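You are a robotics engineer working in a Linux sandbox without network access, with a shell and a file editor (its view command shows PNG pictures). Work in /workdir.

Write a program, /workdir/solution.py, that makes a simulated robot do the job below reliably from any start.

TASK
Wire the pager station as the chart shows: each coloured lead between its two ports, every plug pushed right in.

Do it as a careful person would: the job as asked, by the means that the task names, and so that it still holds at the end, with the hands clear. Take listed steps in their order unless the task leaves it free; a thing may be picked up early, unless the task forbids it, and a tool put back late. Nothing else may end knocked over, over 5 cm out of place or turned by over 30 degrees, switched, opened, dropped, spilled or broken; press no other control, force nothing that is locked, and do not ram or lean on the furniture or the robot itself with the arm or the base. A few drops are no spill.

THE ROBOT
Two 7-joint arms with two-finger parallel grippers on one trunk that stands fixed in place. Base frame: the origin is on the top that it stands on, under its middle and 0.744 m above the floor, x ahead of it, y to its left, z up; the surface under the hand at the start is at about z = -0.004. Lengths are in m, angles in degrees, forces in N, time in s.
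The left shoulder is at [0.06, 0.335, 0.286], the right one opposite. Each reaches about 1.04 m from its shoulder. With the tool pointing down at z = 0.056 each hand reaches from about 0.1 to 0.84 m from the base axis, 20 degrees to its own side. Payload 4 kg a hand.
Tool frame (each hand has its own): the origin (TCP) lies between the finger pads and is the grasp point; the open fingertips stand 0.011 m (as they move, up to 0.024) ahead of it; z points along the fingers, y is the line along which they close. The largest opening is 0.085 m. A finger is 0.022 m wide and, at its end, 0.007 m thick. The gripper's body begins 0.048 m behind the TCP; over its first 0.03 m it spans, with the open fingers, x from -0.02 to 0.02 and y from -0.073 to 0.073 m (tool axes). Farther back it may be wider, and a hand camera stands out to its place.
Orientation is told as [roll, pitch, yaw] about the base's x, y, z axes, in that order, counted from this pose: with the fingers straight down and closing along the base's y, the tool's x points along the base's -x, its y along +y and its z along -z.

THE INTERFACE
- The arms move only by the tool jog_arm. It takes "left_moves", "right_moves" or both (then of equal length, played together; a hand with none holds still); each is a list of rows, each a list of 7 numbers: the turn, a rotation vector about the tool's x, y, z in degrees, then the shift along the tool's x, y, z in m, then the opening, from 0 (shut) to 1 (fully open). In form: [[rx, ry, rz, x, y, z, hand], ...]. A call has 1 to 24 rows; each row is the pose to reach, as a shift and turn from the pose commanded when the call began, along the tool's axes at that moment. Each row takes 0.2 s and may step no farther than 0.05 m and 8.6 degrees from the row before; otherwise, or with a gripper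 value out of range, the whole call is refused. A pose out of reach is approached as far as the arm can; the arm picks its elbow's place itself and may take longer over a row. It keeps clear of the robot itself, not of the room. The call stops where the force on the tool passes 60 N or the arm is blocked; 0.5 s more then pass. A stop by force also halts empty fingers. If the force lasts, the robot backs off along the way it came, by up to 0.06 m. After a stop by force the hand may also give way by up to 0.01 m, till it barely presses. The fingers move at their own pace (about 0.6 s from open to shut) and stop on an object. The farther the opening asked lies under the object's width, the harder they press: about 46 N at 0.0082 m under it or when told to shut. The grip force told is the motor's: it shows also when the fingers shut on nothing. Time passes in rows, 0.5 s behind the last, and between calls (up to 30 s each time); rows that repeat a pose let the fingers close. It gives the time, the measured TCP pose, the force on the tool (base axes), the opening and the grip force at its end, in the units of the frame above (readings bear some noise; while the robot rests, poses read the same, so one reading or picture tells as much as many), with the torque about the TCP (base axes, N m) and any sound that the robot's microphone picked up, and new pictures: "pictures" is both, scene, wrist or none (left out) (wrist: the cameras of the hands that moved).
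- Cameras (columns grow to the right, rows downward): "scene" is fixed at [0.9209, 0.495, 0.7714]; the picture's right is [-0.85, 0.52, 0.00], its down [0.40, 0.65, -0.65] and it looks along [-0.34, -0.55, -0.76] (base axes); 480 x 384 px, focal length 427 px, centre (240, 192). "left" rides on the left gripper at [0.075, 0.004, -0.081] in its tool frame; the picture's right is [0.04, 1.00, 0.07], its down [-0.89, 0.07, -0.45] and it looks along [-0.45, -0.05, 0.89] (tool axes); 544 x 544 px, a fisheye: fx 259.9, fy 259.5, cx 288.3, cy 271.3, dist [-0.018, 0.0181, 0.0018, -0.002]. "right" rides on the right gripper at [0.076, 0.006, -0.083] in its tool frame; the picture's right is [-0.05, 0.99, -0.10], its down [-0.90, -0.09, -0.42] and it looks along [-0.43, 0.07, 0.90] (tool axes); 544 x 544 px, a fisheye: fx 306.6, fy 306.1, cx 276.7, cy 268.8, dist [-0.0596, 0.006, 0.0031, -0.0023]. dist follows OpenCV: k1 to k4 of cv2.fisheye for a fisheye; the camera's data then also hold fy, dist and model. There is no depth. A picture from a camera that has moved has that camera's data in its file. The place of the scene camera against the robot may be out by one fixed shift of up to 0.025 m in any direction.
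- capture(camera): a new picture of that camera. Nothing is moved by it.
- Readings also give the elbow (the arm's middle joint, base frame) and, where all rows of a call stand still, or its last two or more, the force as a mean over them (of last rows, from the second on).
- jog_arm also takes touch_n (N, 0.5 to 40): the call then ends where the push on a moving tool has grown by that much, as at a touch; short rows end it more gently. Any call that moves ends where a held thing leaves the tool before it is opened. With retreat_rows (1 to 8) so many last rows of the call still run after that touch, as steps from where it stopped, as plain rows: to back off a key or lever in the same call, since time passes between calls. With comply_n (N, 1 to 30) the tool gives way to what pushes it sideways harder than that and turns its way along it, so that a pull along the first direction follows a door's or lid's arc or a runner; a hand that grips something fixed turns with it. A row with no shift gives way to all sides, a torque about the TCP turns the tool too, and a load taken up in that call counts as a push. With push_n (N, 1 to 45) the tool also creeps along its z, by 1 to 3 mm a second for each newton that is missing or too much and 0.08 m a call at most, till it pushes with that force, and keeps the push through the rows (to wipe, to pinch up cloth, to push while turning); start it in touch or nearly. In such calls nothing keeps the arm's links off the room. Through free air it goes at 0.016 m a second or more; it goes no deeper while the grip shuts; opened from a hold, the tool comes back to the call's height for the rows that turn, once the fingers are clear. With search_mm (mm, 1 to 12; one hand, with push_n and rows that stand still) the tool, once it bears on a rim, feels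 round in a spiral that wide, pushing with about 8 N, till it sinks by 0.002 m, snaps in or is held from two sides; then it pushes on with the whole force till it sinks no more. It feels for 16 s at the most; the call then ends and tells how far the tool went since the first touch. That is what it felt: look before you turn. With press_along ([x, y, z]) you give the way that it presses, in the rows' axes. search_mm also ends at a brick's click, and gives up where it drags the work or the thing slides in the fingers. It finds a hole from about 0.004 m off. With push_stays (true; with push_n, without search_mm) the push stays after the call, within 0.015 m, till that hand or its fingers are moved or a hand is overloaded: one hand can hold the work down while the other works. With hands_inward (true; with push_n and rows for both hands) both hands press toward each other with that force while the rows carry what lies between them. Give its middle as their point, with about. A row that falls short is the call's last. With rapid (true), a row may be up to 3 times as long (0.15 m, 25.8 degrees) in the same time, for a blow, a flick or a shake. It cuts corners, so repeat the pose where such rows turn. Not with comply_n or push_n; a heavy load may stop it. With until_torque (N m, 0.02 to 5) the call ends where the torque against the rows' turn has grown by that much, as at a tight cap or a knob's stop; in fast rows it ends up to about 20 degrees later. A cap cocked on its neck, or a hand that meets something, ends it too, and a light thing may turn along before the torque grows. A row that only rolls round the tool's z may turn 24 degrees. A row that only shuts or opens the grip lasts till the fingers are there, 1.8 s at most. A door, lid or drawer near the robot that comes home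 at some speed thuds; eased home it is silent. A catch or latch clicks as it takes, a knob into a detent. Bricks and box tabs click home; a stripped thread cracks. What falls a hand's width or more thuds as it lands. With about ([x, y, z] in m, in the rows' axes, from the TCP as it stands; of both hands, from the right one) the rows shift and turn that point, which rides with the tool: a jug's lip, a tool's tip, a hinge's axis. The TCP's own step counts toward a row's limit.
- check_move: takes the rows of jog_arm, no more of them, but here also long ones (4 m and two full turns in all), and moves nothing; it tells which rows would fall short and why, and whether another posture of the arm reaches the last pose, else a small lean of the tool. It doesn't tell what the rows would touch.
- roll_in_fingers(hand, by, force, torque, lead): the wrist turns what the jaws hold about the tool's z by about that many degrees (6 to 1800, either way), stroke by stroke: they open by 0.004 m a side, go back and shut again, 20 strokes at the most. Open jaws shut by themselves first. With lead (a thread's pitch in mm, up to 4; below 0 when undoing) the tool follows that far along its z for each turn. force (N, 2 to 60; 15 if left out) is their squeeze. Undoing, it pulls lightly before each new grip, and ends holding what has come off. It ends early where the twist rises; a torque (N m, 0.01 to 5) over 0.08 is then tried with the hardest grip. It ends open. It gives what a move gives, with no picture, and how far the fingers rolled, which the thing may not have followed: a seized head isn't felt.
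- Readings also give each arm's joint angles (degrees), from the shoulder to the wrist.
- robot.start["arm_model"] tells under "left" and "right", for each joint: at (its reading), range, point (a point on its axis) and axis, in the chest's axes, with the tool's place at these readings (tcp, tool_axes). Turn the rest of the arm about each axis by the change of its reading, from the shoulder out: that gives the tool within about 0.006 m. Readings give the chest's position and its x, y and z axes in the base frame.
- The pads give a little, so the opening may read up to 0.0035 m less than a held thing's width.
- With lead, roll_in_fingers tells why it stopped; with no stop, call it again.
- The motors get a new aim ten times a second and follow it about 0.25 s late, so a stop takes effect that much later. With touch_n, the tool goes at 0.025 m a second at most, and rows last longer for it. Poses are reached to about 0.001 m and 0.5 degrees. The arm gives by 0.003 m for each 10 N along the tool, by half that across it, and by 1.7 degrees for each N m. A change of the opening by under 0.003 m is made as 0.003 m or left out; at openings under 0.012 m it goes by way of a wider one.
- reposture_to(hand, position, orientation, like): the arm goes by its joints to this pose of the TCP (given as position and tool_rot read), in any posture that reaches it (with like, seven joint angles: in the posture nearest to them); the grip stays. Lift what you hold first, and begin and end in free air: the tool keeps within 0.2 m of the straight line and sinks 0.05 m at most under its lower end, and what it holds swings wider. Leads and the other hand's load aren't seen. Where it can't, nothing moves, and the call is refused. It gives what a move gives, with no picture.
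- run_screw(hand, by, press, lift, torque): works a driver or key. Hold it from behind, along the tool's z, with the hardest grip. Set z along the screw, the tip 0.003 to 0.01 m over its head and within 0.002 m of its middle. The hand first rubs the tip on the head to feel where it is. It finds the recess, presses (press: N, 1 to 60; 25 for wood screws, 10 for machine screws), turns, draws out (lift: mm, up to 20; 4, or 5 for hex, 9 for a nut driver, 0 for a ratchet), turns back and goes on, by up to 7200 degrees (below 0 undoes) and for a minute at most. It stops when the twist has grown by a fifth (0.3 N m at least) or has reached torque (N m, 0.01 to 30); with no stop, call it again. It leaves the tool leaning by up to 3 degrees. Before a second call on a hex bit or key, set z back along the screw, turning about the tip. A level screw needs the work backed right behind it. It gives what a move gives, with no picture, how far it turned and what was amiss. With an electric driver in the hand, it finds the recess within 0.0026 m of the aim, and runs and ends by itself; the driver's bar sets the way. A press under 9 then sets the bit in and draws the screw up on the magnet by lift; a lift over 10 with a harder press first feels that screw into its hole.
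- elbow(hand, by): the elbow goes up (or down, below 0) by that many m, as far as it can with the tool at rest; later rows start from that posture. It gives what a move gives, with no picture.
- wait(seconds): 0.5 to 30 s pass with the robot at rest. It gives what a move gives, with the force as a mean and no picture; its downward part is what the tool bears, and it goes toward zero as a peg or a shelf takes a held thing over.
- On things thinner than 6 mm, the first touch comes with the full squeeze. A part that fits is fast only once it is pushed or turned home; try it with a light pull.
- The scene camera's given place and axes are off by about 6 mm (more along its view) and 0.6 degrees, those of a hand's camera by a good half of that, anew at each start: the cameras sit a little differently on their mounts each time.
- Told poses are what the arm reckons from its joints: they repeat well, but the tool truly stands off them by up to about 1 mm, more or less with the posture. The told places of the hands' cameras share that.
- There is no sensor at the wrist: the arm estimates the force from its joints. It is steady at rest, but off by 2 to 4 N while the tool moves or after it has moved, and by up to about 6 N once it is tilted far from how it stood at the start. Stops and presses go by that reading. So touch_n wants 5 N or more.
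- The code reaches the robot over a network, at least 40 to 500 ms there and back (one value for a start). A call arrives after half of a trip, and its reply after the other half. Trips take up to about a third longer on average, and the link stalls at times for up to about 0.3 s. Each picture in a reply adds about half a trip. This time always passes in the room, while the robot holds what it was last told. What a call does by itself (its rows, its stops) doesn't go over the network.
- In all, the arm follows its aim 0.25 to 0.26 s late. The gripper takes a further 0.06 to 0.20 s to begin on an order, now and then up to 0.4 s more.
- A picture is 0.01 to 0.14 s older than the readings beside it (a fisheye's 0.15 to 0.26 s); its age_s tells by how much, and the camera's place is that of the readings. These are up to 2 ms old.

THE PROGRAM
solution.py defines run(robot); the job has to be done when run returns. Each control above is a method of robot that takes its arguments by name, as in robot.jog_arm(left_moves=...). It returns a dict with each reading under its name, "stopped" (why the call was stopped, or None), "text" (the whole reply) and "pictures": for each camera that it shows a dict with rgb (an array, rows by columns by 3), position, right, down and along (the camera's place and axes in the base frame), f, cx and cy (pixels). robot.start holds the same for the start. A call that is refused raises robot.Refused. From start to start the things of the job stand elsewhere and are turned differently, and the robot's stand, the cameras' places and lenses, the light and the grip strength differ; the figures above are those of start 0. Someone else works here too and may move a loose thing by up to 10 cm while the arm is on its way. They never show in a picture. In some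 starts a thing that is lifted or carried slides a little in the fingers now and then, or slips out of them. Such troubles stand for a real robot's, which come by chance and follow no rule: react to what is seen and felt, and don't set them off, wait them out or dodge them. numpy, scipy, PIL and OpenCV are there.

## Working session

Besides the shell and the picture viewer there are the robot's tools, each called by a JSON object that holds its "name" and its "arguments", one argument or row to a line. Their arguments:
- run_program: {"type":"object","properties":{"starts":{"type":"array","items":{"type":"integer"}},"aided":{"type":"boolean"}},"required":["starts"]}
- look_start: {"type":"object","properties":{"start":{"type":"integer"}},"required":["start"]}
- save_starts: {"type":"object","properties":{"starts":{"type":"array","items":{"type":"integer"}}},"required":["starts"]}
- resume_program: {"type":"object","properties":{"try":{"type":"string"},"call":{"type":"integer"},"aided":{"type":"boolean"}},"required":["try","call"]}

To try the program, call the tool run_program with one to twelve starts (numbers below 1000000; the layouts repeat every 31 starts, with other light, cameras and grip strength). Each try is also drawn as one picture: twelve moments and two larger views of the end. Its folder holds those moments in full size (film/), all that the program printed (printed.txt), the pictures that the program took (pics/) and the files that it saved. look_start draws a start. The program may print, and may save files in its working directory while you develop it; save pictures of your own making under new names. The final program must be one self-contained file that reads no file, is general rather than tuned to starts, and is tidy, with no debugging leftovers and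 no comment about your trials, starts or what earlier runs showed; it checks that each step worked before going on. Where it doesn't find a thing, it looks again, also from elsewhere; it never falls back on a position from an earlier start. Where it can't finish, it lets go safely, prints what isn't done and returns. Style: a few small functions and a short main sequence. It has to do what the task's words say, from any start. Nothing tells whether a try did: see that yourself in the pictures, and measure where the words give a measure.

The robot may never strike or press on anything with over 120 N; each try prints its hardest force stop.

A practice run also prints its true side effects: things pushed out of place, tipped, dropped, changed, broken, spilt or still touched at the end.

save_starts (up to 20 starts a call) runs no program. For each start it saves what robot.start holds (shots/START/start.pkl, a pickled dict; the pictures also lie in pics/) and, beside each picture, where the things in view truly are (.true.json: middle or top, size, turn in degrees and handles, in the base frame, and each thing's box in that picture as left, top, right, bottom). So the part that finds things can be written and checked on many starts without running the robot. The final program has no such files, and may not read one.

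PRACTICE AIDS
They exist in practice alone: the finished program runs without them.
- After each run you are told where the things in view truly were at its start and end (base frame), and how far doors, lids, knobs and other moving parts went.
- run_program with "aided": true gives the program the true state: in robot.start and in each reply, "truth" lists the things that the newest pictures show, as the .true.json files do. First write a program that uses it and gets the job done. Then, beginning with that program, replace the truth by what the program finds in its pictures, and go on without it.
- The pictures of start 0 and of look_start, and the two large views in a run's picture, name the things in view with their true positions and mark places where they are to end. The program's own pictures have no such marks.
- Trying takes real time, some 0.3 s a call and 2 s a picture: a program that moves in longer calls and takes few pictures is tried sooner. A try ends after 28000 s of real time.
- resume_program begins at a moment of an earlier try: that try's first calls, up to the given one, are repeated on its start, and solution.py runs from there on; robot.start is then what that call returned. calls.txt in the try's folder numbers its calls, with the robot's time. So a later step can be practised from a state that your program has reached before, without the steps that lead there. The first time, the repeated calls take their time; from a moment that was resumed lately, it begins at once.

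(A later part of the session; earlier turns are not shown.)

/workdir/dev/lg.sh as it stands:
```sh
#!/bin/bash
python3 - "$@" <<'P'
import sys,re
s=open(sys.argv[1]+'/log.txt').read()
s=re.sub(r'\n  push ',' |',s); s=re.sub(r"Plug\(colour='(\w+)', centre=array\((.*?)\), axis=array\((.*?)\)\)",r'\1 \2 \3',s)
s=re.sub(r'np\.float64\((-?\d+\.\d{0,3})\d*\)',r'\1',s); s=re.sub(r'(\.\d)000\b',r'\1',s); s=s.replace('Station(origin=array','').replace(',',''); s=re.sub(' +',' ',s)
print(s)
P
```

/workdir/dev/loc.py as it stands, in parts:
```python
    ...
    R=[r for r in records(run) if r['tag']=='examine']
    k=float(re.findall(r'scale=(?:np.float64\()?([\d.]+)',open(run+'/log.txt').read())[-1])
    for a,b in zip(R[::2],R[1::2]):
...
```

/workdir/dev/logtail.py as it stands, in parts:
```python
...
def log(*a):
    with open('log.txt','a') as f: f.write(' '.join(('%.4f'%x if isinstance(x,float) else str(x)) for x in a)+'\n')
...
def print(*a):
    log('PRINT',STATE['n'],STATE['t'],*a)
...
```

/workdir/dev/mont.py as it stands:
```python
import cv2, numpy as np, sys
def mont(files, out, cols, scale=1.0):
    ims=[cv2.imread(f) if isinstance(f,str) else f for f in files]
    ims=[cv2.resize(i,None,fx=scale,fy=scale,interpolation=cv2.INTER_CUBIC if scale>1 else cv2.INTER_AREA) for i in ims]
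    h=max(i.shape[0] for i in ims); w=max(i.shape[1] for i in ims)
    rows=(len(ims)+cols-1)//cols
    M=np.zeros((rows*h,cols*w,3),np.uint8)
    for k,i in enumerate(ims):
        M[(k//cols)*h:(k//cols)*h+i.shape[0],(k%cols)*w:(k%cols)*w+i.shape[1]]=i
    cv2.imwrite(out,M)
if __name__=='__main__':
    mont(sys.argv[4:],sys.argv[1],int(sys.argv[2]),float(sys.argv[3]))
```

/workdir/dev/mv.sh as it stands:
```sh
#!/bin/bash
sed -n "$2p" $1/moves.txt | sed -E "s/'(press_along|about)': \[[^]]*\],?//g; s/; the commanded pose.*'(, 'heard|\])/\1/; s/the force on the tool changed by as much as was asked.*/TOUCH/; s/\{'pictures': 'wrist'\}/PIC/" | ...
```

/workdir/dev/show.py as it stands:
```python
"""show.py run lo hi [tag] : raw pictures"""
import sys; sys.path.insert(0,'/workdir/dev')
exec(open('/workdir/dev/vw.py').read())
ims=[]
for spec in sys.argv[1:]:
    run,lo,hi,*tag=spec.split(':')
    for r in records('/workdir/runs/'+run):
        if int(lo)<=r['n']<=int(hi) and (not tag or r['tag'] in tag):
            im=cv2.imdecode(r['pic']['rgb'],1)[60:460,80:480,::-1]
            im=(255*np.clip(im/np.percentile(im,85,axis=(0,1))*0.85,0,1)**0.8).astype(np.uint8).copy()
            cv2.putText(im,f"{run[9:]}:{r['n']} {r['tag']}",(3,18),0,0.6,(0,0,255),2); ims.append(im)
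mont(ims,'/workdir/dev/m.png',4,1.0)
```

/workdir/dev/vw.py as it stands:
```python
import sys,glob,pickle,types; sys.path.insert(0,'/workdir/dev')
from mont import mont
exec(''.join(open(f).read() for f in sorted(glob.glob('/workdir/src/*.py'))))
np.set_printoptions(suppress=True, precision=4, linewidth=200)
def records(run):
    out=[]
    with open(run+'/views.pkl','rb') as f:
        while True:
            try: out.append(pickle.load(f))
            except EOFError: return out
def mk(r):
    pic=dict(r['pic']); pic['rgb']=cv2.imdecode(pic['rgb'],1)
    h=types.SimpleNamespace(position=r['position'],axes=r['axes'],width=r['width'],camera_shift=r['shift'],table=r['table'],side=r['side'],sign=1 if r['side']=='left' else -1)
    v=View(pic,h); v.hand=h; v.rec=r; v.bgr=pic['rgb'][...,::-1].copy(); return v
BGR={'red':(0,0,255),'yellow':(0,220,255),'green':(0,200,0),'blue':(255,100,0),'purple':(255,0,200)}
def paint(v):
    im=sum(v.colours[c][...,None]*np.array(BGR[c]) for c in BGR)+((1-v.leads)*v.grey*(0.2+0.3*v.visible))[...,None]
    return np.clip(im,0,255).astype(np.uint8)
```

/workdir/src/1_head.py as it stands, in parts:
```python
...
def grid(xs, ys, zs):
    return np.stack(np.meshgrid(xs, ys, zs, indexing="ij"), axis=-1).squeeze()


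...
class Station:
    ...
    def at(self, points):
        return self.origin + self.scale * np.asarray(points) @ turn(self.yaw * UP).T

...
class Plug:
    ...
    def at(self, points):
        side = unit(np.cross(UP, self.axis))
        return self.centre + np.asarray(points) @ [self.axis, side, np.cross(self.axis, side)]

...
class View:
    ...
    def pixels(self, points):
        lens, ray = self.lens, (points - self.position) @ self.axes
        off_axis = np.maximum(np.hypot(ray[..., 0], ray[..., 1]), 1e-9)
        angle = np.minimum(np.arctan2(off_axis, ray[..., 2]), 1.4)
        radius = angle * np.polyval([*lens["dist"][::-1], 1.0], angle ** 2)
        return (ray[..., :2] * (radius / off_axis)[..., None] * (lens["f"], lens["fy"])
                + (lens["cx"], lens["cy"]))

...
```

{"name": "run_program", "arguments": {
  "starts": [3,10,19,26],
  "aided": true
}}

```text
start 3: the program ran to its end; ended at 548 s after 220 calls; force stops 0; side effects: none; picture: runs/013_start3/film.png
truly, at the start (base frame, m): blue station lead middle [0.624, -0.251, -0.001]; blue station plug middle [0.737, -0.222, 0.002], turned 94.0 degrees; blue station plug middle [0.74, -0.263, 0.002], turned 94.0 degrees; green station lead middle [0.603, -0.081, 0.0]; green station plug middle [0.711, -0.037, 0.001], turned -75.0 degrees; green station plug middle [0.721, -0.075, 0.001], turned -75.0 degrees; red station lead middle [0.688, -0.339, 0.002]; red station plug middle [0.728, -0.302, 0.002], turned 94.0 degrees; red station plug middle [0.729, -0.342, 0.002], turned 91.0 degrees; yellow station lead middle [0.573, 0.171, 0.0]; yellow station plug middle [0.685, 0.201, 0.001], turned 94.0 degrees; yellow station plug middle [0.688, 0.161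, 0.001], turned 94.0 degrees; purple station lead middle [0.557, 0.242, 0.0]; purple station plug middle [0.636, 0.326, 0.002], turned 126.0 degrees; purple station plug middle [0.66, 0.294, 0.002], turned 125.0 degrees; pager station middle [0.423, 0.016, 0.058], turned 97.0 degrees
truly, at the end (base frame, m): blue station lead middle [0.624, -0.251, -0.001]; blue station plug middle [0.737, -0.222, 0.002], turned 94.0 degrees; blue station plug middle [0.74, -0.263, 0.002], turned 94.0 degrees; green station lead middle [0.548, -0.125, 0.009]; green station plug middle [0.501, -0.058, 0.03], turned 97.0 degrees; green station plug middle [0.516, -0.182, 0.03], turned -83.0 degrees; red station lead middle [0.688, -0.339, 0.002]; red station plug middle [0.728, -0.302, 0.002], turned 94.0 degrees; red station plug middle [0.729, -0.342, 0.002], turned 91.0 degrees; yellow station lead middle [0.587, 0.137, 0.021]; yellow station plug middle [0.474, 0.183, 0.03], turned -85.0 degrees; yellow station plug middle [0.482, 0.115, 0.03], turned 94.0 degrees; purple station lead middle [0.561, 0.275, 0.011]; purple station plug middle [0.457, 0.32, 0.03], turned -88.0 degrees; purple station plug middle [0.467, 0.236, 0.03], turned -85.0 degrees; pager station middle [0.423, 0.016, 0.058], turned 97.0 degrees
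t 547.8 calls 211 | 211 547.8000 Not done: no plug is seated in port 1, 3, 5, 6

start 10: the program ran to its end; ended at 303 s after 141 calls; force stops 0; side effects: none; picture: runs/013_start10/film.png
truly, at the start (base frame, m): blue station lead middle [0.594, -0.309, 0.022]; blue station plug middle [0.692, -0.304, 0.005], turned 78.0 degrees; blue station plug middle [0.684, -0.343, 0.005], turned -101.0 degrees; green station lead middle [0.48, -0.161, 0.002]; green station plug middle [0.584, -0.216, 0.005], turned -127.0 degrees; green station plug middle [0.561, -0.247, 0.005], turned -125.0 degrees; red station lead middle [0.559, -0.392, 0.003]; red station plug middle [0.674, -0.381, 0.005], turned 83.0 degrees; red station plug middle [0.669, -0.422, 0.005], turned 83.0 degrees; yellow station lead middle [0.647, 0.034, 0.002]; yellow station plug middle [0.763, 0.036, 0.005], turned 78.0 degrees; yellow station plug middle [0.755, -0.004, 0.005], turned 78.0 degrees; purple station lead middle [0.675, 0.144, 0.002]; purple station plug middle [0.789, 0.123, 0.005], turned 66.0 degrees; purple station plug middle [0.773, 0.086, 0.005], turned 67.0 degrees; pager station middle [0.447, 0.031, 0.061], turned 79.0 degrees
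truly, at the end (base frame, m): blue station lead middle [0.594, -0.309, 0.022]; blue station plug middle [0.692, -0.305, 0.005], turned 78.0 degrees; blue station plug middle [0.684, -0.343, 0.005], turned -101.0 degrees; green station lead middle [0.591, -0.205, 0.015]; green station plug middle [0.479, -0.185, 0.033], turned -105.0 degrees; green station plug middle [0.499, -0.178, 0.008], turned -30.0 degrees; red station lead middle [0.559, -0.392, 0.003]; red station plug middle [0.674, -0.381, 0.005], turned 83.0 degrees; red station plug middle [0.669, -0.422, 0.005], turned 83.0 degrees; yellow station lead middle [0.647, 0.034, 0.002]; yellow station plug middle [0.763, 0.036, 0.005], turned 78.0 degrees; yellow station plug middle [0.755, -0.004, 0.005], turned 78.0 degrees; purple station lead middle [0.675, 0.144, 0.002]; purple station plug middle [0.789, 0.123, 0.005], turned 66.0 degrees; purple station plug middle [0.773, 0.086, 0.005], turned 67.0 degrees; pager station middle [0.449, 0.031, 0.061], turned 79.0 degrees
t 302.8 calls 138 | 115 262.6000 the right hand did not get to its place. | 126 281.3000 the right hand did not get to its place. | 137 300.9000 the right hand did not get to its place. | 138 302.8000 Not done: no plug is seated in port 1, 3, 4, 5, 6, 7, 8, 9, 10

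start 19: the program ran to its end; ended at 519 s after 210 calls; force stops 0; side effects: none; picture: runs/013_start19/film.png
truly, at the start (base frame, m): blue station lead middle [0.612, -0.268, -0.005]; blue station plug middle [0.725, -0.237, -0.004], turned -85.0 degrees; blue station plug middle [0.729, -0.277, -0.004], turned -85.0 degrees; green station lead middle [0.555, -0.084, -0.006]; green station plug middle [0.662, -0.13, -0.003], turned -120.0 degrees; green station plug middle [0.642, -0.164, -0.004], turned -120.0 degrees; red station lead middle [0.614, -0.34, -0.005]; red station plug middle [0.725, -0.322, -0.003], turned 85.0 degrees; red station plug middle [0.722, -0.36, -0.004], turned -95.0 degrees; yellow station lead middle [0.475, 0.159, -0.006]; yellow station plug middle [0.59, 0.143, -0.003], turned 72.0 degrees; yellow station plug middle [0.578, 0.105, -0.003], turned 72.0 degrees; purple station lead middle [0.516, 0.247, -0.006]; purple station plug middle [0.614, 0.31, -0.003], turned 112.0 degrees; purple station plug middle [0.629, 0.272, -0.003], turned 111.0 degrees; pager station middle [0.415, -0.049, 0.054], turned 94.0 degrees
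truly, at the end (base frame, m): blue station lead middle [0.612, -0.268, -0.005]; blue station plug middle [0.725, -0.237, -0.004], turned -85.0 degrees; blue station plug middle [0.729, -0.277, -0.004], turned -85.0 degrees; green station lead middle [0.603, -0.169, 0.015]; green station plug middle [0.501, -0.253, 0.026], turned -85.0 degrees; green station plug middle [0.492, -0.128, 0.026], turned 94.0 degrees; red station lead middle [0.614, -0.34, -0.005]; red station plug middle [0.725, -0.322, -0.003], turned 85.0 degrees; red station plug middle [0.722, -0.36, -0.004], turned -95.0 degrees; yellow station lead middle [0.569, 0.12, 0.009]; yellow station plug middle [0.478, 0.117, 0.025], turned -90.0 degrees; yellow station plug middle [0.482, 0.048, 0.026], turned 95.0 degrees; purple station lead middle [0.55, 0.326, -0.004]; purple station plug middle [0.65, 0.263, -0.003], turned 55.0 degrees; purple station plug middle [0.553, 0.22, -0.004], turned 142.0 degrees; pager station middle [0.417, -0.049, 0.053], turned 94.0 degrees
t 519.4 calls 201 | 201 519.4000 Not done: no plug is seated in port 1, 3, 5, 6, 9, 10

start 26: the program ran to its end; ended at 510 s after 235 calls; force stops 0; side effects: none; picture: runs/013_start26/film.png
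truly, at the start (base frame, m): blue station lead middle [0.454, -0.278, -0.002]; blue station plug middle [0.569, -0.282, 0.001], turned -112.0 degrees; blue station plug middle [0.563, -0.321, 0.001], turned -100.0 degrees; green station lead middle [0.568, -0.239, 0.0]; green station plug middle [0.674, -0.287, 0.001], turned 53.0 degrees; green station plug middle [0.649, -0.321, 0.001], turned 51.0 degrees; red station lead middle [0.56, -0.373, -0.001]; red station plug middle [0.675, -0.367, 0.001], turned 80.0 degrees; red station plug middle [0.668, -0.407, 0.001], turned 80.0 degrees; yellow station lead middle [0.63, 0.029, -0.001]; yellow station plug middle [0.735, 0.073, 0.001], turned -75.0 degrees; yellow station plug middle [0.745, 0.035, 0.001], turned -75.0 degrees; purple station lead middle [0.66, 0.211, -0.001]; purple station plug middle [0.774, 0.224, 0.001], turned 84.0 degrees; purple station plug middle [0.77, 0.184, 0.001], turned 84.0 degrees; pager station middle [0.433, -0.053, 0.055], turned 83.0 degrees
truly, at the end (base frame, m): blue station lead middle [0.562, -0.287, 0.029]; blue station plug middle [0.479, -0.193, 0.028], turned 78.0 degrees; blue station plug middle [0.456, -0.348, 0.029], turned 82.0 degrees; green station lead middle [0.475, -0.366, 0.014]; green station plug middle [0.546, -0.442, 0.001], turned -101.0 degrees; green station plug middle [0.511, -0.421, 0.001], turned 51.0 degrees; red station lead middle [0.56, -0.376, -0.001]; red station plug middle [0.676, -0.367, 0.001], turned 81.0 degrees; red station plug middle [0.668, -0.407, 0.001], turned 82.0 degrees; yellow station lead middle [0.63, 0.029, -0.001]; yellow station plug middle [0.735, 0.073, 0.001], turned -75.0 degrees; yellow station plug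 middle [0.745, 0.035, 0.001], turned -75.0 degrees; purple station lead middle [0.66, 0.211, -0.001]; purple station plug middle [0.774, 0.224, 0.001], turned 84.0 degrees; purple station plug middle [0.77, 0.184, 0.001], turned 84.0 degrees; pager station middle [0.433, -0.054, 0.055], turned 81.0 degrees
t 509.6 calls 232 | 232 509.6000 Not done: no plug is seated in port 2, 4, 5, 6, 7, 8, 9, 10
```

```bash
cd /workdir; for s in 10 26; do echo "## $s"; dev/lg.sh runs/013_start$s | grep -v "^filled\|^calib" | cut -c1-150; done
```

```text
## 10
survey n 6 t 14.5 ([0.5019 0.026 0. ]) yaw=-10.899 scale=0.987) []
survey n 27 t 62.2 ([ 0.5016 0.0218 -0.0008]) yaw=-10.904 scale=0.990) []
==== choose (green [ 0.5611 -0.2456 0.0048] [ 0.766 -0.6428 0. ] 1) cpu 2.2
fit green [ 0.5603 -0.2474 0.0033] [ 0.8147 -0.5789 -0.0335] 0.7792
grasp -0.0030 [0.0 0.0] green [-0.003 0. 0.0194] [-1. 0. -0.] 0.0107 [-0.1 -0.1 -0.2]
caught [ 0.1035 -0.2524 0.0526] [-1.9 2.4 -2.1]
touch [1.019 0.4875 0.7601] [-3. -0.9 2.2]
pulled [-1.8 2.4 2.3]
pulled [-0.3 0.6 0. ]
spot [ 0.2 -0.208 0. ]
put down [ 0.1 -0.208 0. ]
survey n 59 t 152.5 ([ 0.5022 0.0217 -0.0008]) yaw=-10.602 scale=0.989) []
==== choose (green [ 0.5543 -0.1982 0.0048] [-0.866 -0.5 0. ] 1) cpu 2.3
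fit green [ 0.5533 -0.1994 0.007 ] [-0.8459 -0.432 -0.3127] 0.7252
grasp -0.0030 [0.0 0.0] green [-0.0024 -0. 0.0194] [-0.9498 0. 0.3127] 0.0111 [-0.3 -0.6 -0. ]
put down [ 0.098 -0.208 0. ]
survey n 78 t 188.2 ([ 0.5034 0.0224 -0.0008]) yaw=-10.618 scale=0.988) []
==== choose (green [ 0.6573 -0.2006 0.0048] [-0.1736 -0.9848 0. ] 1) cpu 2.7
fit green [ 0.6555 -0.2025 0.0025] [-0.1606 -0.9855 -0.0542] 0.7225
grasp -0.0030 [0.0 0.0] green [-0.0032 -0. 0.0197] [-1. 0. 0.0052] 0.0104 [ 0.5 0.2 -0.2]
slide -0.9411 0.7335
port 1 [ 3.6067 -3.1437 0. ]
touch [ 0.7393 -0.5384 1.7917] [-3.1 -0.1 3.9]
snap True 1 [ 1.7 0.9 -1.7]
survey n 109 t 249.8 ([ 0.504 0.022 -0.0008]) yaw=-10.436 scale=0.990) [1]
==== choose (green [ 0.5053 -0.1734 0.0048] [-0.866 -0.5 0. ] 3) cpu 0.4
fit green [ 0.5008 -0.1768 0.0074] [-0.8607 -0.4125 -0.2983] 0.6652
PRINT 115 262.6 Looking again: the right hand did not get to its place.
survey n 120 t 269.5 ([ 0.5022 0.0218 -0.0008]) yaw=-10.571 scale=0.989) [1]
==== choose (green [ 0.5033 -0.1755 0.0048] [-0.766 -0.6428 0. ] 3) cpu 0.2
fit green [ 0.5004 -0.1767 0.0073] [-0.8613 -0.415 -0.2932] 0.7143
PRINT 126 281.3 Looking again: the right hand did not get to its place.
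survey n 131 t 288.4 ([ 0.5034 0.0225 -0.0008]) yaw=-10.605 scale=0.989) [1]
==== choose (green [ 0.5044 -0.1734 0.0048] [-0.866 -0.5 0. ] 3) cpu 0.3
fit green [ 0.5009 -0.1768 0.0076] [-0.8676 -0.4093 -0.2824] 0.6540
PRINT 137 300.9 Looking again: the right hand did not get to its place.
PRINT 138 302.8 Not done: no plug is seated in port 1 3 4 5 6 7 8 9 10

## 26
survey n 6 t 16.1 ([ 0.489 -0.0578 0. ]) yaw=-6.967 scale=0.942) []
survey n 27 t 72.1 ([ 0.4869 -0.0583 -0.005 ]) yaw=-7.092 scale=0.963) []
==== choose (blue [ 0.5671 -0.282 0.0004] [ 0.9848 -0.1736 0. ] 0) cpu 2.4
fit blue [ 0.5687 -0.2828 0.0008] [ 0.9828 -0.1828 0.0249] 0.7456
grasp -0.0010 [0.033 0.042] blue [-0.0008 0. 0.0196] [-1. -0. -0.0052] 0.0108 [ 0.2 -0.3 0.1]
caught [ 0.1094 -0.2213 0.0498] [-1.4 1. -1.5]
touch [ 0.3101 -0.1256 0.0821] [ 1.7 -0.2 -2.4]
pulled [ 0.1 0.1 -1.5]
pulled [-0.2 -0.6 -3.4]
spot [ 0.148 -0.344 0. ]
put down [ 0.076 -0.312 0. ]
survey n 60 t 170.5 ([ 0.4917 -0.0569 -0.005 ]) yaw=-6.094 scale=0.962) []
==== choose (blue [ 0.5121 -0.3343 0.0004] [-1. 0. 0.] 0) cpu 1.9
fit blue [ 0.5135 -0.3354 0.0044] [-0.9662 -0.0281 -0.2561] 0.8154
grasp -0.0030 [0.0 0.0] blue [-0.0031 -0. 0.0189] [-0.9653 -0. 0.2612] 0.0108 [-0.2 -0.2 -0.2]
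put down [ 0.142 -0.244 0. ]
survey n 83 t 221.3 ([ 0.4908 -0.0569 -0.005 ]) yaw=-6.417 scale=0.962) []
==== choose (blue [ 0.568 -0.3234 0.0004] [-0.9397 0.342 0. ] 0) cpu 2.0
fit blue [ 0.5666 -0.3224 0.0035] [-0.9141 0.3031 -0.2692] 0.7935
grasp 0.0170 [0.025 0.111] blue [ 0.0163 -0. 0.0168] [-0.9636 -0. 0.2675] 0.0105 [ 0.2 -0.1 -0.4]
put down [ 0.108 -0.25 0. ]
survey n 102 t 263.9 ([ 0.4911 -0.0566 -0.005 ]) yaw=-6.344 scale=0.962) []
==== choose (blue [ 0.6089 -0.3724 0.0004] [-0.342 -0.9397 0. ] 0) cpu 2.2
fit blue [ 0.6089 -0.3754 0.0009] [-0.268 -0.959 -0.0922] 0.6982
grasp -0.0030 [0.0 0.0] blue [-0.0025 -0. 0.0193] [-1. -0. -0.] 0.0099 [ 0.2 -0.6 0.1]
slide 0.0720 0.7709
port 0 [ 0.8548 -2.4663 0. ]
touch [0.2427 0.1121 3.1102] [-0.2 1.3 -0.6]
snap False 44 [24.2 -7.7 -7.3]
survey n 178 t 385.2 ([ 0.4847 -0.0593 -0.005 ]) yaw=-8.835 scale=0.962) []
==== choose (blue [ 0.4545 -0.3464 0.0286] [-0.9881 0.1536 -0. ] 0) cpu 0.0
fit blue [ 0.4591 -0.3495 0.0286] [-0.9918 0.1262 0.0201] 0.7489
grasp -0.0030 [0.0 0.0] blue [-0.0037 0. 0.0182] [-0.9998 0. -0.0219] 0.0105 [ 0.6 -0.5 0.2]
touch [-0.5032 0.1504 3.0774] [0.1 0.9 0.5]
snap True 5 [ 22.8 -8.3 -10.7]
survey n 203 t 448.4 ([ 0.4861 -0.0592 -0.005 ]) yaw=-8.426 scale=0.961) [0]
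==== choose (blue [ 0.5609 -0.2754 0.0004] [-0.6428 0.766 0. ] 2) cpu 0.3
fit blue [ 0.5611 -0.2766 0.0006] [-0.6578 0.7514 -0.0528] 0.7458
grasp -0.0030 [0.0 0.0] blue [-0.003 0. 0.0194] [-1. 0. -0.0035] 0.0099 [0.1 0.3 0. ]
slide 1.2228 0.7279
port 2 [-0.2821 -2.5766 -0. ]
touch [ 0.0718 -1.2931 1.4277] [-0.4 -2.7 -0.2]
snap True 7 [21. -1.8 -6.3]
PRINT 232 509.6 Not done: no plug is seated in port 2 4 5 6 7 8 9 10
```

```bash
cd /workdir && cat > dev/tops.py <<'P'
"""top views of each survey: tops.py run[:first:last] ..."""
import sys; sys.path.insert(0,'/workdir/dev')
exec(open('/workdir/dev/vw.py').read())
import re
ims=[]
for spec in sys.argv[1:]:
  run,lo,hi=(spec.split(':')+[10,9999])[:3]; name=run.split('start')[1]; run='/workdir/runs/'+run
  R=[r for r in records(run) if r['tag']=='survey']
  m=re.search(r'survey.*?array\(\[(.*?)\]\), yaw=(?:np.float64\()?([-\d.]+)',open(run+'/log.txt').read().split('calib')[-1])
  st=Station(np.array([float(x) for x in m[1].split(',')]),float(m[2]))
  for a,b in zip(R[::2],R[1::2]):
    if not int(lo)<=b['n']<=int(hi): continue
    P=st.at(grid(np.arange(0.35,-0.03,-0.0022),np.arange(0.45,-0.45,-0.0022),0.012))
    out=[]
    for r in (a,b):
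        v=mk(r); px=np.float32(v.pixels(P)); im=cv2.remap(v.bgr,px[...,0],px[...,1],cv2.INTER_CUBIC)
        out.append(np.clip(im*(190/np.median(im,axis=(0,1))),0,255).astype(np.uint8))
    w=out[0].shape[1]//2; im=np.hstack([out[0][:,:w],out[1][:,w:]]).copy()
    cv2.putText(im,f"{name}:{b['n']}",(3,30),0,0.55,(0,0,0),2); im[:,-2:]=0; ims.append(im)
mont(ims,'/workdir/dev/m.png',4,1.0)
P
python3 dev/tops.py 013_start3 013_start10 013_start19 013_start26
```

```text
(no output)
```

View /workdir/dev/m.png

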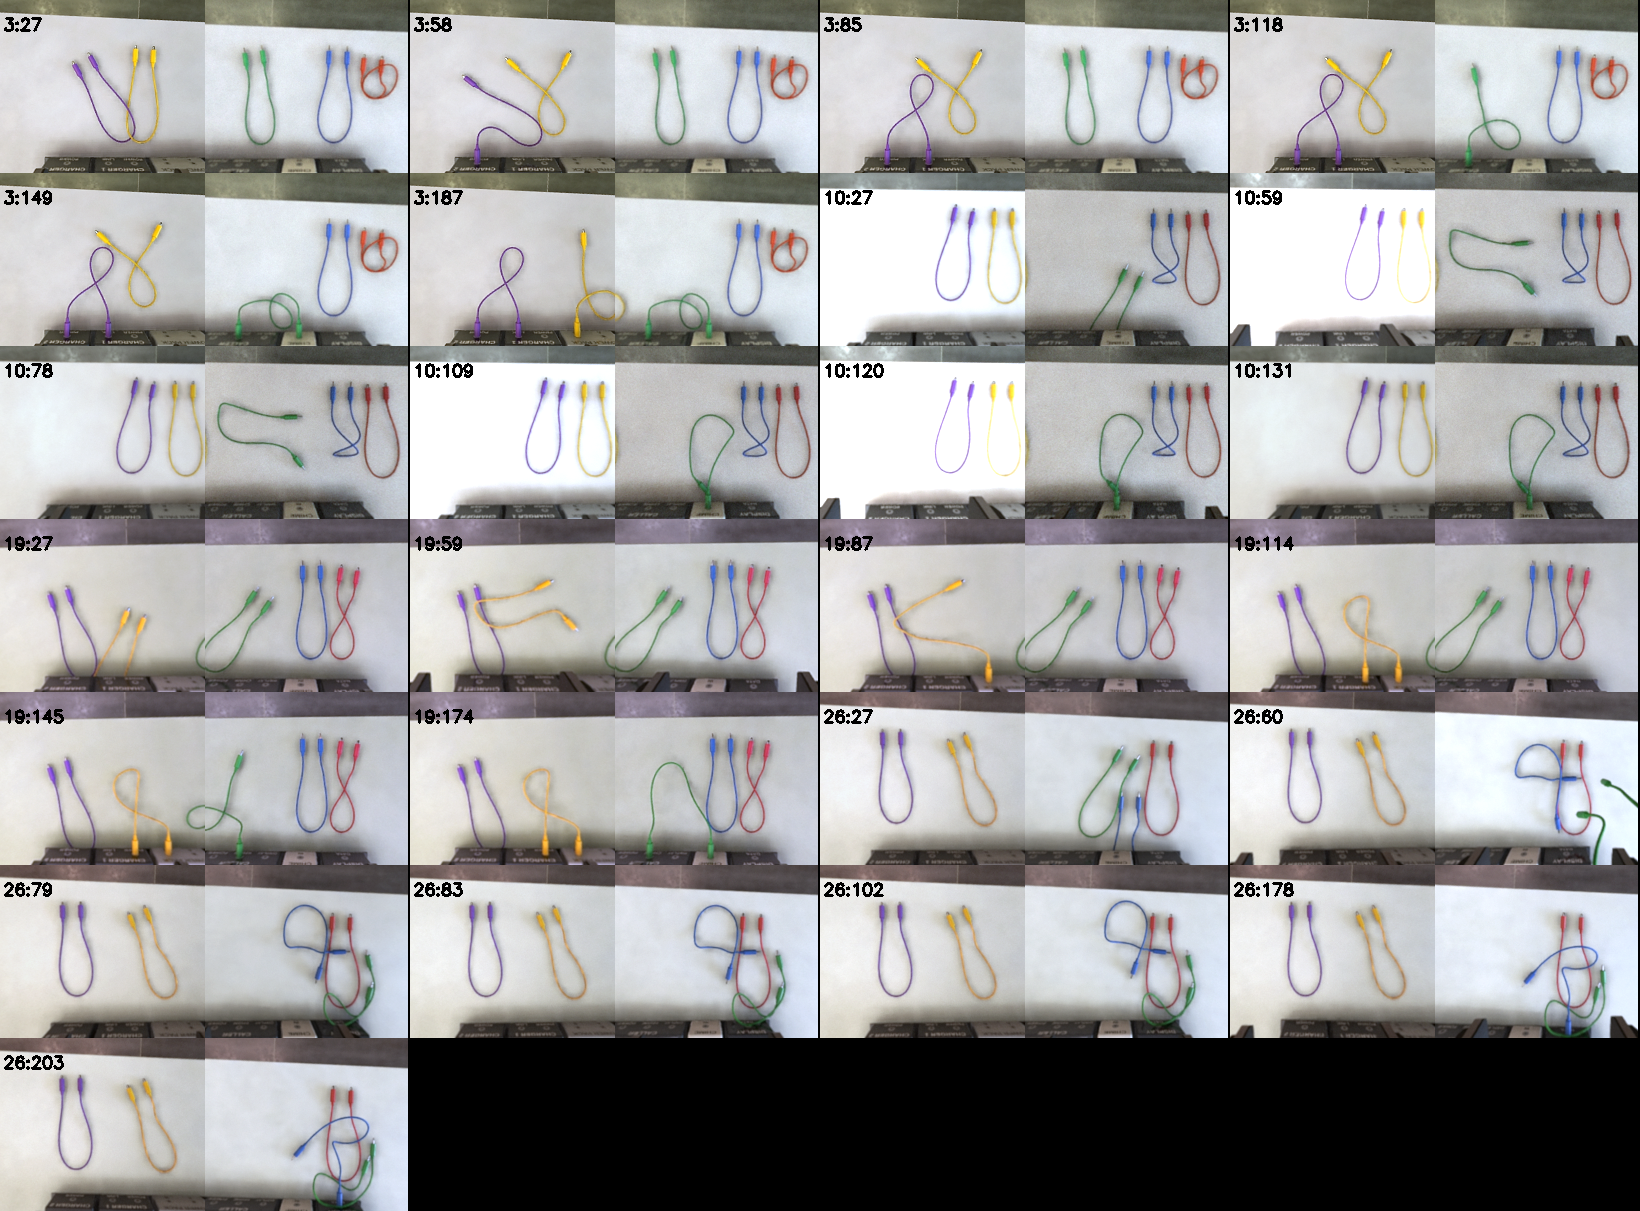

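```bash
cd /workdir && cat > dev/snaps.py <<'P'
import sys,glob,cv2,numpy as np; sys.path.insert(0,'/workdir/dev')
from mont import mont
ims=[]
for spec in sys.argv[1:]:
    run,lo,hi=(spec.split(':')+[0,9999])[:3]
    for f in sorted(glob.glob(f'/workdir/runs/{run}/s_*.png')):
        n=int(f[-7:-4])
        if int(lo)<=n<=int(hi):
            im=cv2.imread(f); im=(255*np.clip(im/np.percentile(im,90,axis=(0,1))*0.85,0,1)**0.8).astype(np.uint8)[:, :420].copy()
            cv2.putText(im,f"{run[9:]}:{n}",(3,18),0,0.6,(0,0,255),2); ims.append(im)
mont(ims,'/workdir/dev/m.png',3,1.0)
P
python3 dev/snaps.py 013_start26 013_start10; dev/mv.sh runs/013_start26 35,56 230
```

```text
35 t=96.1 r n=5 [ 0.5679 -0.2829 0.0206] err=[ 0.2 -0.3 0.1] [-0.2, 0.3, -10.5] F=[ 0.7 1.1 -0.7] w=0.0213 J=[-23 60 -51 91 54 57 123] {'touch_n': 8} 
36 t=97.5 r n=1 [ 0.568 -0.2828 0.0206] err=[0.1 0.1 0. ] [-0.1, 0.3, -10.5] F=[0.9 0.8 0. ] w=0.0108 J=[-23 60 -51 91 54 57 123] 
37 t=99.7 r n=12 [ 0.5651 -0.2828 0.0429] err=[ -38.9 4.5 -424.1] [-0.2, 0.1, -10.4] F=[-1.4 1. -1.5] w=0.0108 J=[-24 58 -53 92 52 58 124] {'touch_n': 8} ["stopped in row 1 (right hand): TOUCH
38 t=101.6 l n=5 [0.5206 0.0053 0.1746] err=[0. 0.1 0. ] [19.9, 0.1, 173.0] F=[ 0. 0.4 -0.3] w=0.0 J=[ 11 39 -23 83 -5 53 -19] 
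39 t=103.4 l n=5 [ 0.5169 -0.0254 0.0663] err=[ 0. -0.9 -0.5] [20.0, 0.0, 172.9] F=[ 0. 0.4 -1.2] w=0.0 J=[ 16 49 -21 87 -4 39 -19] 
40 t=106.0 l n=9 [ 0.5023 -0.0228 0.0669] err=[12.2 -0.7 0.6] [20.0, 0.1, 173.0] F=[ 1.7 -0.2 -2.4] w=0.0 J=[ 16 48 -22 90 -4 37 -19] {'touch_n': 8} ["stopped in row 8 (left hand): TOUCH
41 t=116.9 r n=7 [ 0.7569 -0.306 0.2062] err=[-0. 0.3 -0.7] [-0.2, -9.8, -10.4] F=[ 0.1 0.1 -1.5] w=0.0105 J=[-12 60 -53 42 49 83 149] {'touch_n': 25} 
42 t=129.9 r n=8 [ 0.6025 -0.2875 0.467 ] err=[-1.5 -0.2 0. ] [0.2, -12.3, -10.5] F=[-0.2 -0.6 -3.4] w=0.0105 J=[-16 35 -62 43 40 104 147] {'touch_n': 25} 
43 t=130.9 l n=1 [ 0.5163 -0.0248 0.0663] err=[-0.9 -0.1 -0.6] [20.0, 0.0, 172.9] F=[ 0.5 0.1 -0.5] w=0.0 J=[ 16 49 -21 87 -4 39 -19] 
44 t=133.0 l n=6 [0.5222 0.0147 0.1749] err=[1. 0.4 0.3] [20.0, 0.1, 173.0] F=[ 0.5 0. -2.4] w=0.0 J=[ 10 38 -23 84 -6 53 -17] 
45 t=134.8 l n=4 [0.4507 0.0523 0.2606] err=[ 0.7 -0.2 0.6] [0.1, -0.3, 179.8] F=[ 0.7 -0.2 -0.1] w=0.0 J=[ 26 26 -14 82 6 73 -40] 
46 t=140.5 r n=24 [ 0.5504 -0.3956 0.4845] err=[ 0.5 -0.3 -0.1] [0.9, 6.1, 179.9] F=[ 0.5 1.2 -1.5] w=0.0105 J=[-22 27 -33 42 17 108 -2] 
47 t=141.5 r n=1 [ 0.5469 -0.3991 0.4857] err=[-0.9 0.7 0.4] [-0.1, 6.2, 172.8] F=[ 1.7 2. -0.5] w=0.0105 J=[-22 26 -32 43 16 108 -8] 
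48 t=146.5 r n=18 [ 0.5081 -0.3518 0.2359] err=[-0.5 -0.1 0.1] [0.0, 0.0, 172.8] F=[0.5 0.9 0.7] w=0.0105 J=[-24 26 -32 91 14 67 -18] 
49 t=149.9 r n=10 [ 0.5084 -0.3522 0.0913] err=[-0.2 -0.5 0. ] [-0.1, -0.1, 173.2] F=[-0.4 -0.3 1.3] w=0.0105 J=[-21 38 -26 102 22 45 -24] 
50 t=151.7 r n=2 [ 0.5088 -0.3521 0.0922] err=[0.6 0.3 0.1] [-0.1, -0.1, 173.2] F=[ 0.1 0.5 -0.2] w=0.0105 J=[-21 38 -27 102 22 45 -24] 
51 t=152.7 r n=1 [ 0.5088 -0.3523 0.0952] err=[ 0. -0.2 -0.1] [-0.1, -0.1, 173.2] F=[ 0.2 0.3 -2.7] w=0.0105 J=[-21 37 -27 102 22 46 -24] {'touch_n': 11} 
52 t=154.3 r n=1 [ 0.5218 -0.3653 0.0951] err=[-0.6 0.2 -0.2] [-0.1, -0.1, 173.2] F=[-0.7 1.2 -0.8] w=0.0105 J=[-22 39 -26 99 22 47 -22] {'touch_n': 11} 
53 t=155.6 r n=2 [ 0.5216 -0.3645 0.0943] err=[ 0.2 0.1 -0.3] [-0.1, -0.1, 173.3] F=[ 0. -0.1 0.5] w=0.0105 J=[-22 39 -26 100 22 47 -22] 
54 t=159.4 r n=2 [ 0.5213 -0.3648 0.0304] err=[-0.3 -0.3 6.9] [-0.1, -0.1, 173.2] F=[0.5 1.8 3. ] w=0.0105 J=[-19 45 -22 102 25 38 -24] {'touch_n': 8} ["stopped in row 2 (right hand): TOUCH
55 t=160.8 r n=1 [ 0.5215 -0.3648 0.0304] err=[0.2 0. 0. ] [-0.1, -0.1, 173.2] F=[0.7 1.7 2.4] w=0.0267 J=[-19 45 -22 102 25 38 -24] 
56 t=162.9 r n=6 [ 0.5217 -0.3644 0.1757] err=[-0. 0.7 0.4] [-0.1, 0.0, 173.2] F=[ 1.4 0.9 -2.3] w=0.0267 J=[-23 31 -28 94 16 59 -17] 
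```

View /workdir/dev/m.png

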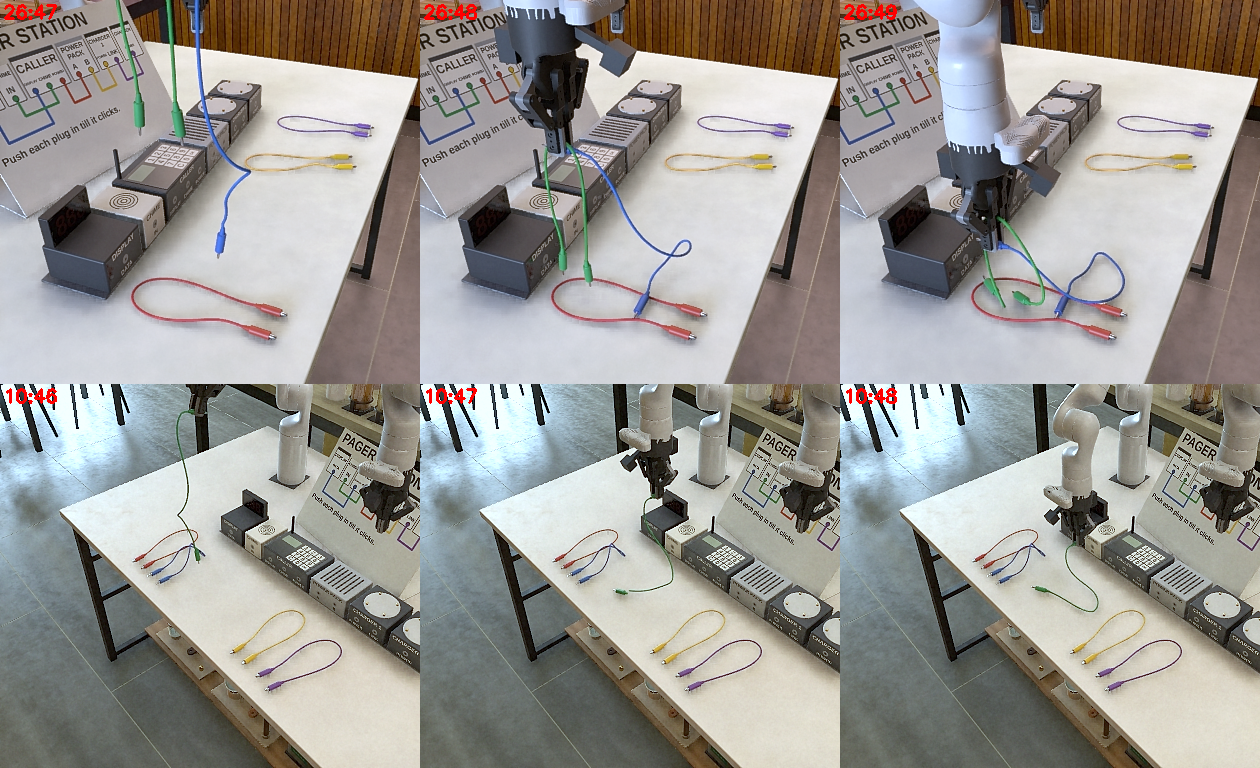

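```bash
cd /workdir && ls runs/013_start26/film; python3 dev/show.py 013_start26:28:66; for s in 3 19; do echo "## $s"; dev/lg.sh runs/013_start$s | grep "^caught\|^pulled\|^spot\|^snap\|^slide\|^put\|^grasp" | cut -c1-110 | tr '\n' ';'; done;  dev/lg.sh runs/013_start3 | grep filled
```

```text
00_0s.png
01_27s.png
02_55s.png
03_83s.png
04_117s.png
05_147s.png
06_178s.png
07_227s.png
08_286s.png
09_339s.png
10_429s.png
11_510s.png
## 3
grasp -0.0030 [0.0 0.0] purple [-0.0025 -0. 0.0196] [-1. 0. -0.0052] 0.0112 [0.5 0.5 0.5];spot [0.2 0.3 0. ];slide 0.6435 0.8192;snap True 1 [ 2.4 0. -0.8];grasp -0.0030 [0.0 0.0] purple [-0.0026 -0. 0.0199] [-1. -0. -0.0035] 0.0112 [-0. 0.6 0.3];slide 0.6240 0.7415;snap True 1 [ 2.8 1.1 -0.1];grasp -0.0030 [0.0 0.0] green [-0.0026 -0. 0.0212] [-0.9943 0. 0.1063] 0.0105 [0.2 0.2 0.2];spot [ 0.158 -0.094 0. ];slide -0.1111 0.7151;snap True 1 [ 2.2 0.2 -1.1];grasp -0.0030 [0.0 0.0] green [-0.0024 -0. 0.0195] [-1. 0. -0.0017] 0.0105 [0.7 0.1 0.1];slide 1.4627 0.7154;snap True 1 [ 2.3 -0.4 -1.8];grasp -0.0030 [0.0 0.0] yellow [-0.0031 -0. 0.0202] [-1. -0. -0.0017] 0.0105 [0.1 0.3 0.5];spot [0.2 0.092 0. ];slide -0.6889 0.6648;snap True 4 [13.6 -0.4 -2.6];grasp -0.0030 [0.0 0.0] yellow [-0.0029 -0. 0.019 ] [-1. -0. 0.0035] 0.0105 [ 0.1 0.5 -0.6];slide 0.0475 0.7114;snap True 1 [ 3.4 -0.4 -0.4];## 19
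grasp -0.0030 [0.0 0.0] yellow [-0.0022 -0. 0.0196] [-1. -0. -0.0035] 0.0113 [0.9 0. 0. ];caught [0.1114 0.1391 0.0526] [-4.2 2.8 -2.3];pulled [ 0.6 1.2 -1.7];pulled [ 0. 1.9 -4.1];spot [0.2 0.16 0. ];put down [0.12 0.092 0. ];grasp -0.0030 [0.0 0.0] yellow [-0.0037 0. 0.0202] [-1. 0. 0.] 0.0113 [0.2 0.7 0.4];slide 1.0676 0.7177;snap True 1 [ 1.2 1.3 -1. ];grasp -0.0030 [0.0 0.0] yellow [-0.0029 -0. 0.0196] [-1. 0. -0.0017] 0.0108 [0.3 0. 0.2];slide 0.8737 0.6741;snap True 1 [-1.7 0.5 -2.7];grasp -0.0030 [0.0 0.0] green [-0.0028 0. 0.019 ] [-1. 0. 0.0035] 0.0108 [ 0.3 -0.9 -0.3];spot [ 0.192 -0.088 0. ];slide 0.2998 0.7100;snap True 1 [ 0.8 0.7 -0.9];grasp -0.0030 [0.0 0.0] green [-0.0027 0. 0.0195] [-1. -0. 0.0052] 0.0108 [ 0. -0.1 -0.1];slide 1.3322 0.6774;snap True 1 [-0.6 0.4 -1.4];grasp -0.0030 [0.0 0.0] purple [-0.0028 0. 0.0201] [-1. -0. -0.007] 0.0108 [ 0.3 -0.1 0.8];caught [0.1695 0.3005 0.1149] [-2. -0.8 -2.7];pulled [-1.9 2.3 -1.7];pulled [ 0.2 -0.8 -2.5];spot [0.2 0.3 0. ];put down [0.106 0.256 0. ];filled [0.0 0.0 0.0 0.0 0.0 0.0 0.0 0.0 0.0 0.0]
filled [0.0 0.0 0.0 0.0 0.0 0.0 0.0 0.0 0.0 1.0]
filled [0.0 0.0 0.0 0.0 0.0 0.0 0.0 0.0 1.0 1.0]
filled [0.0 0.0 0.0 1.0 0.0 0.0 0.0 0.0 1.0 1.0]
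filled [0.0 1.0 0.0 1.0 0.0 0.0 0.0 0.0 1.0 1.0]
filled [0.0 1.0 0.0 1.0 0.0 0.0 1.0 0.0 1.0 1.0]
```

View /workdir/dev/m.png

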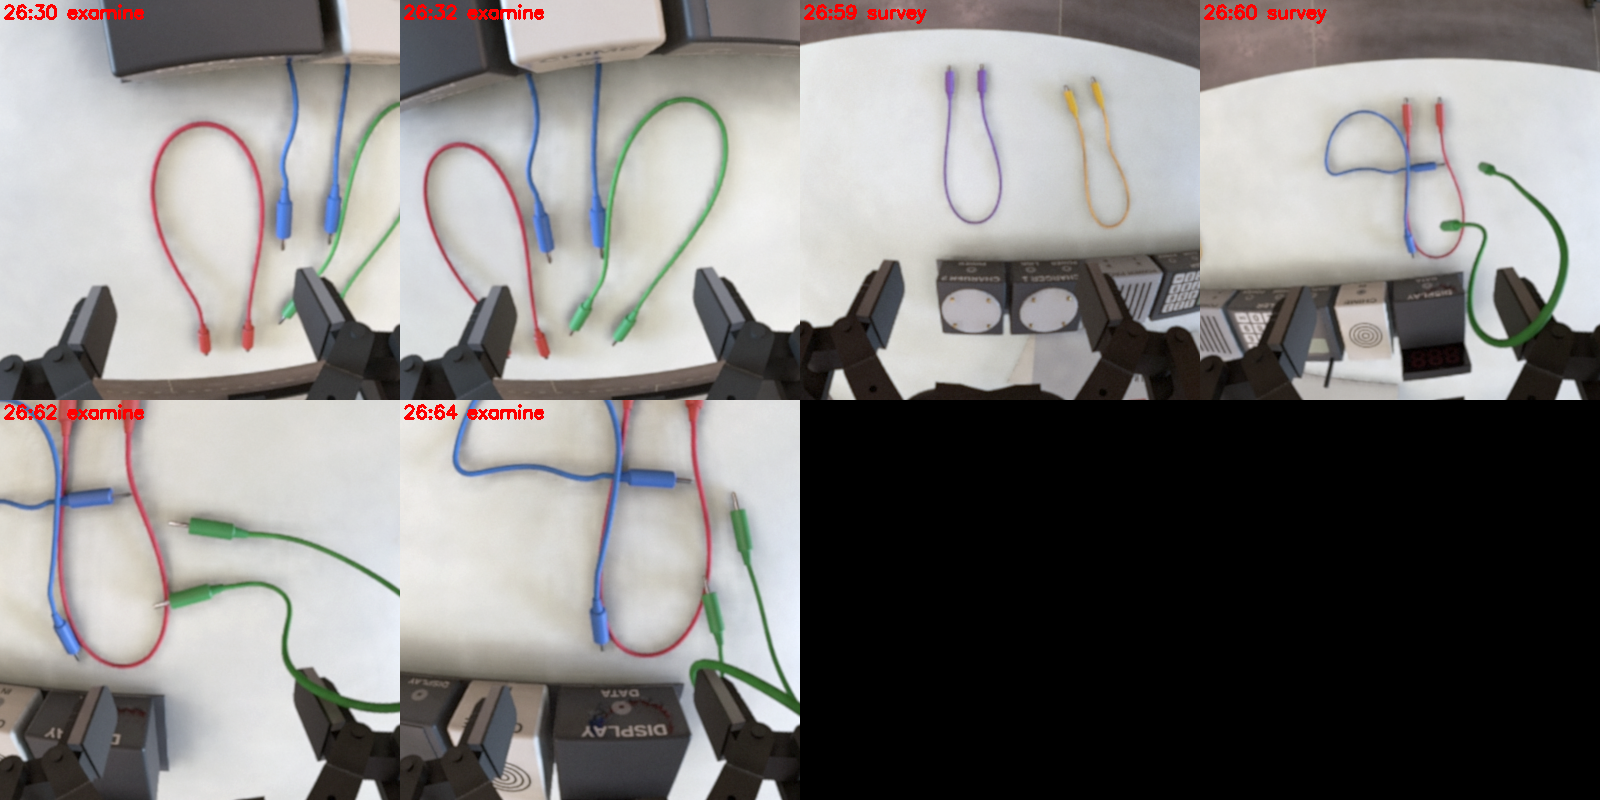

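```bash
cd /workdir && python3 - <<'P'
import cv2,numpy as np
a=[cv2.imread('runs/013_start26/film/'+f) for f in ('04_117s.png','05_147s.png','06_178s.png')]
print(a[0].shape)
im=np.hstack(a); im=(255*np.clip(im/np.percentile(im,90,axis=(0,1))*0.85,0,1)**0.7).astype(np.uint8)
cv2.imwrite('dev/m.png',im)
P
```

```text
(400, 640, 3)
```

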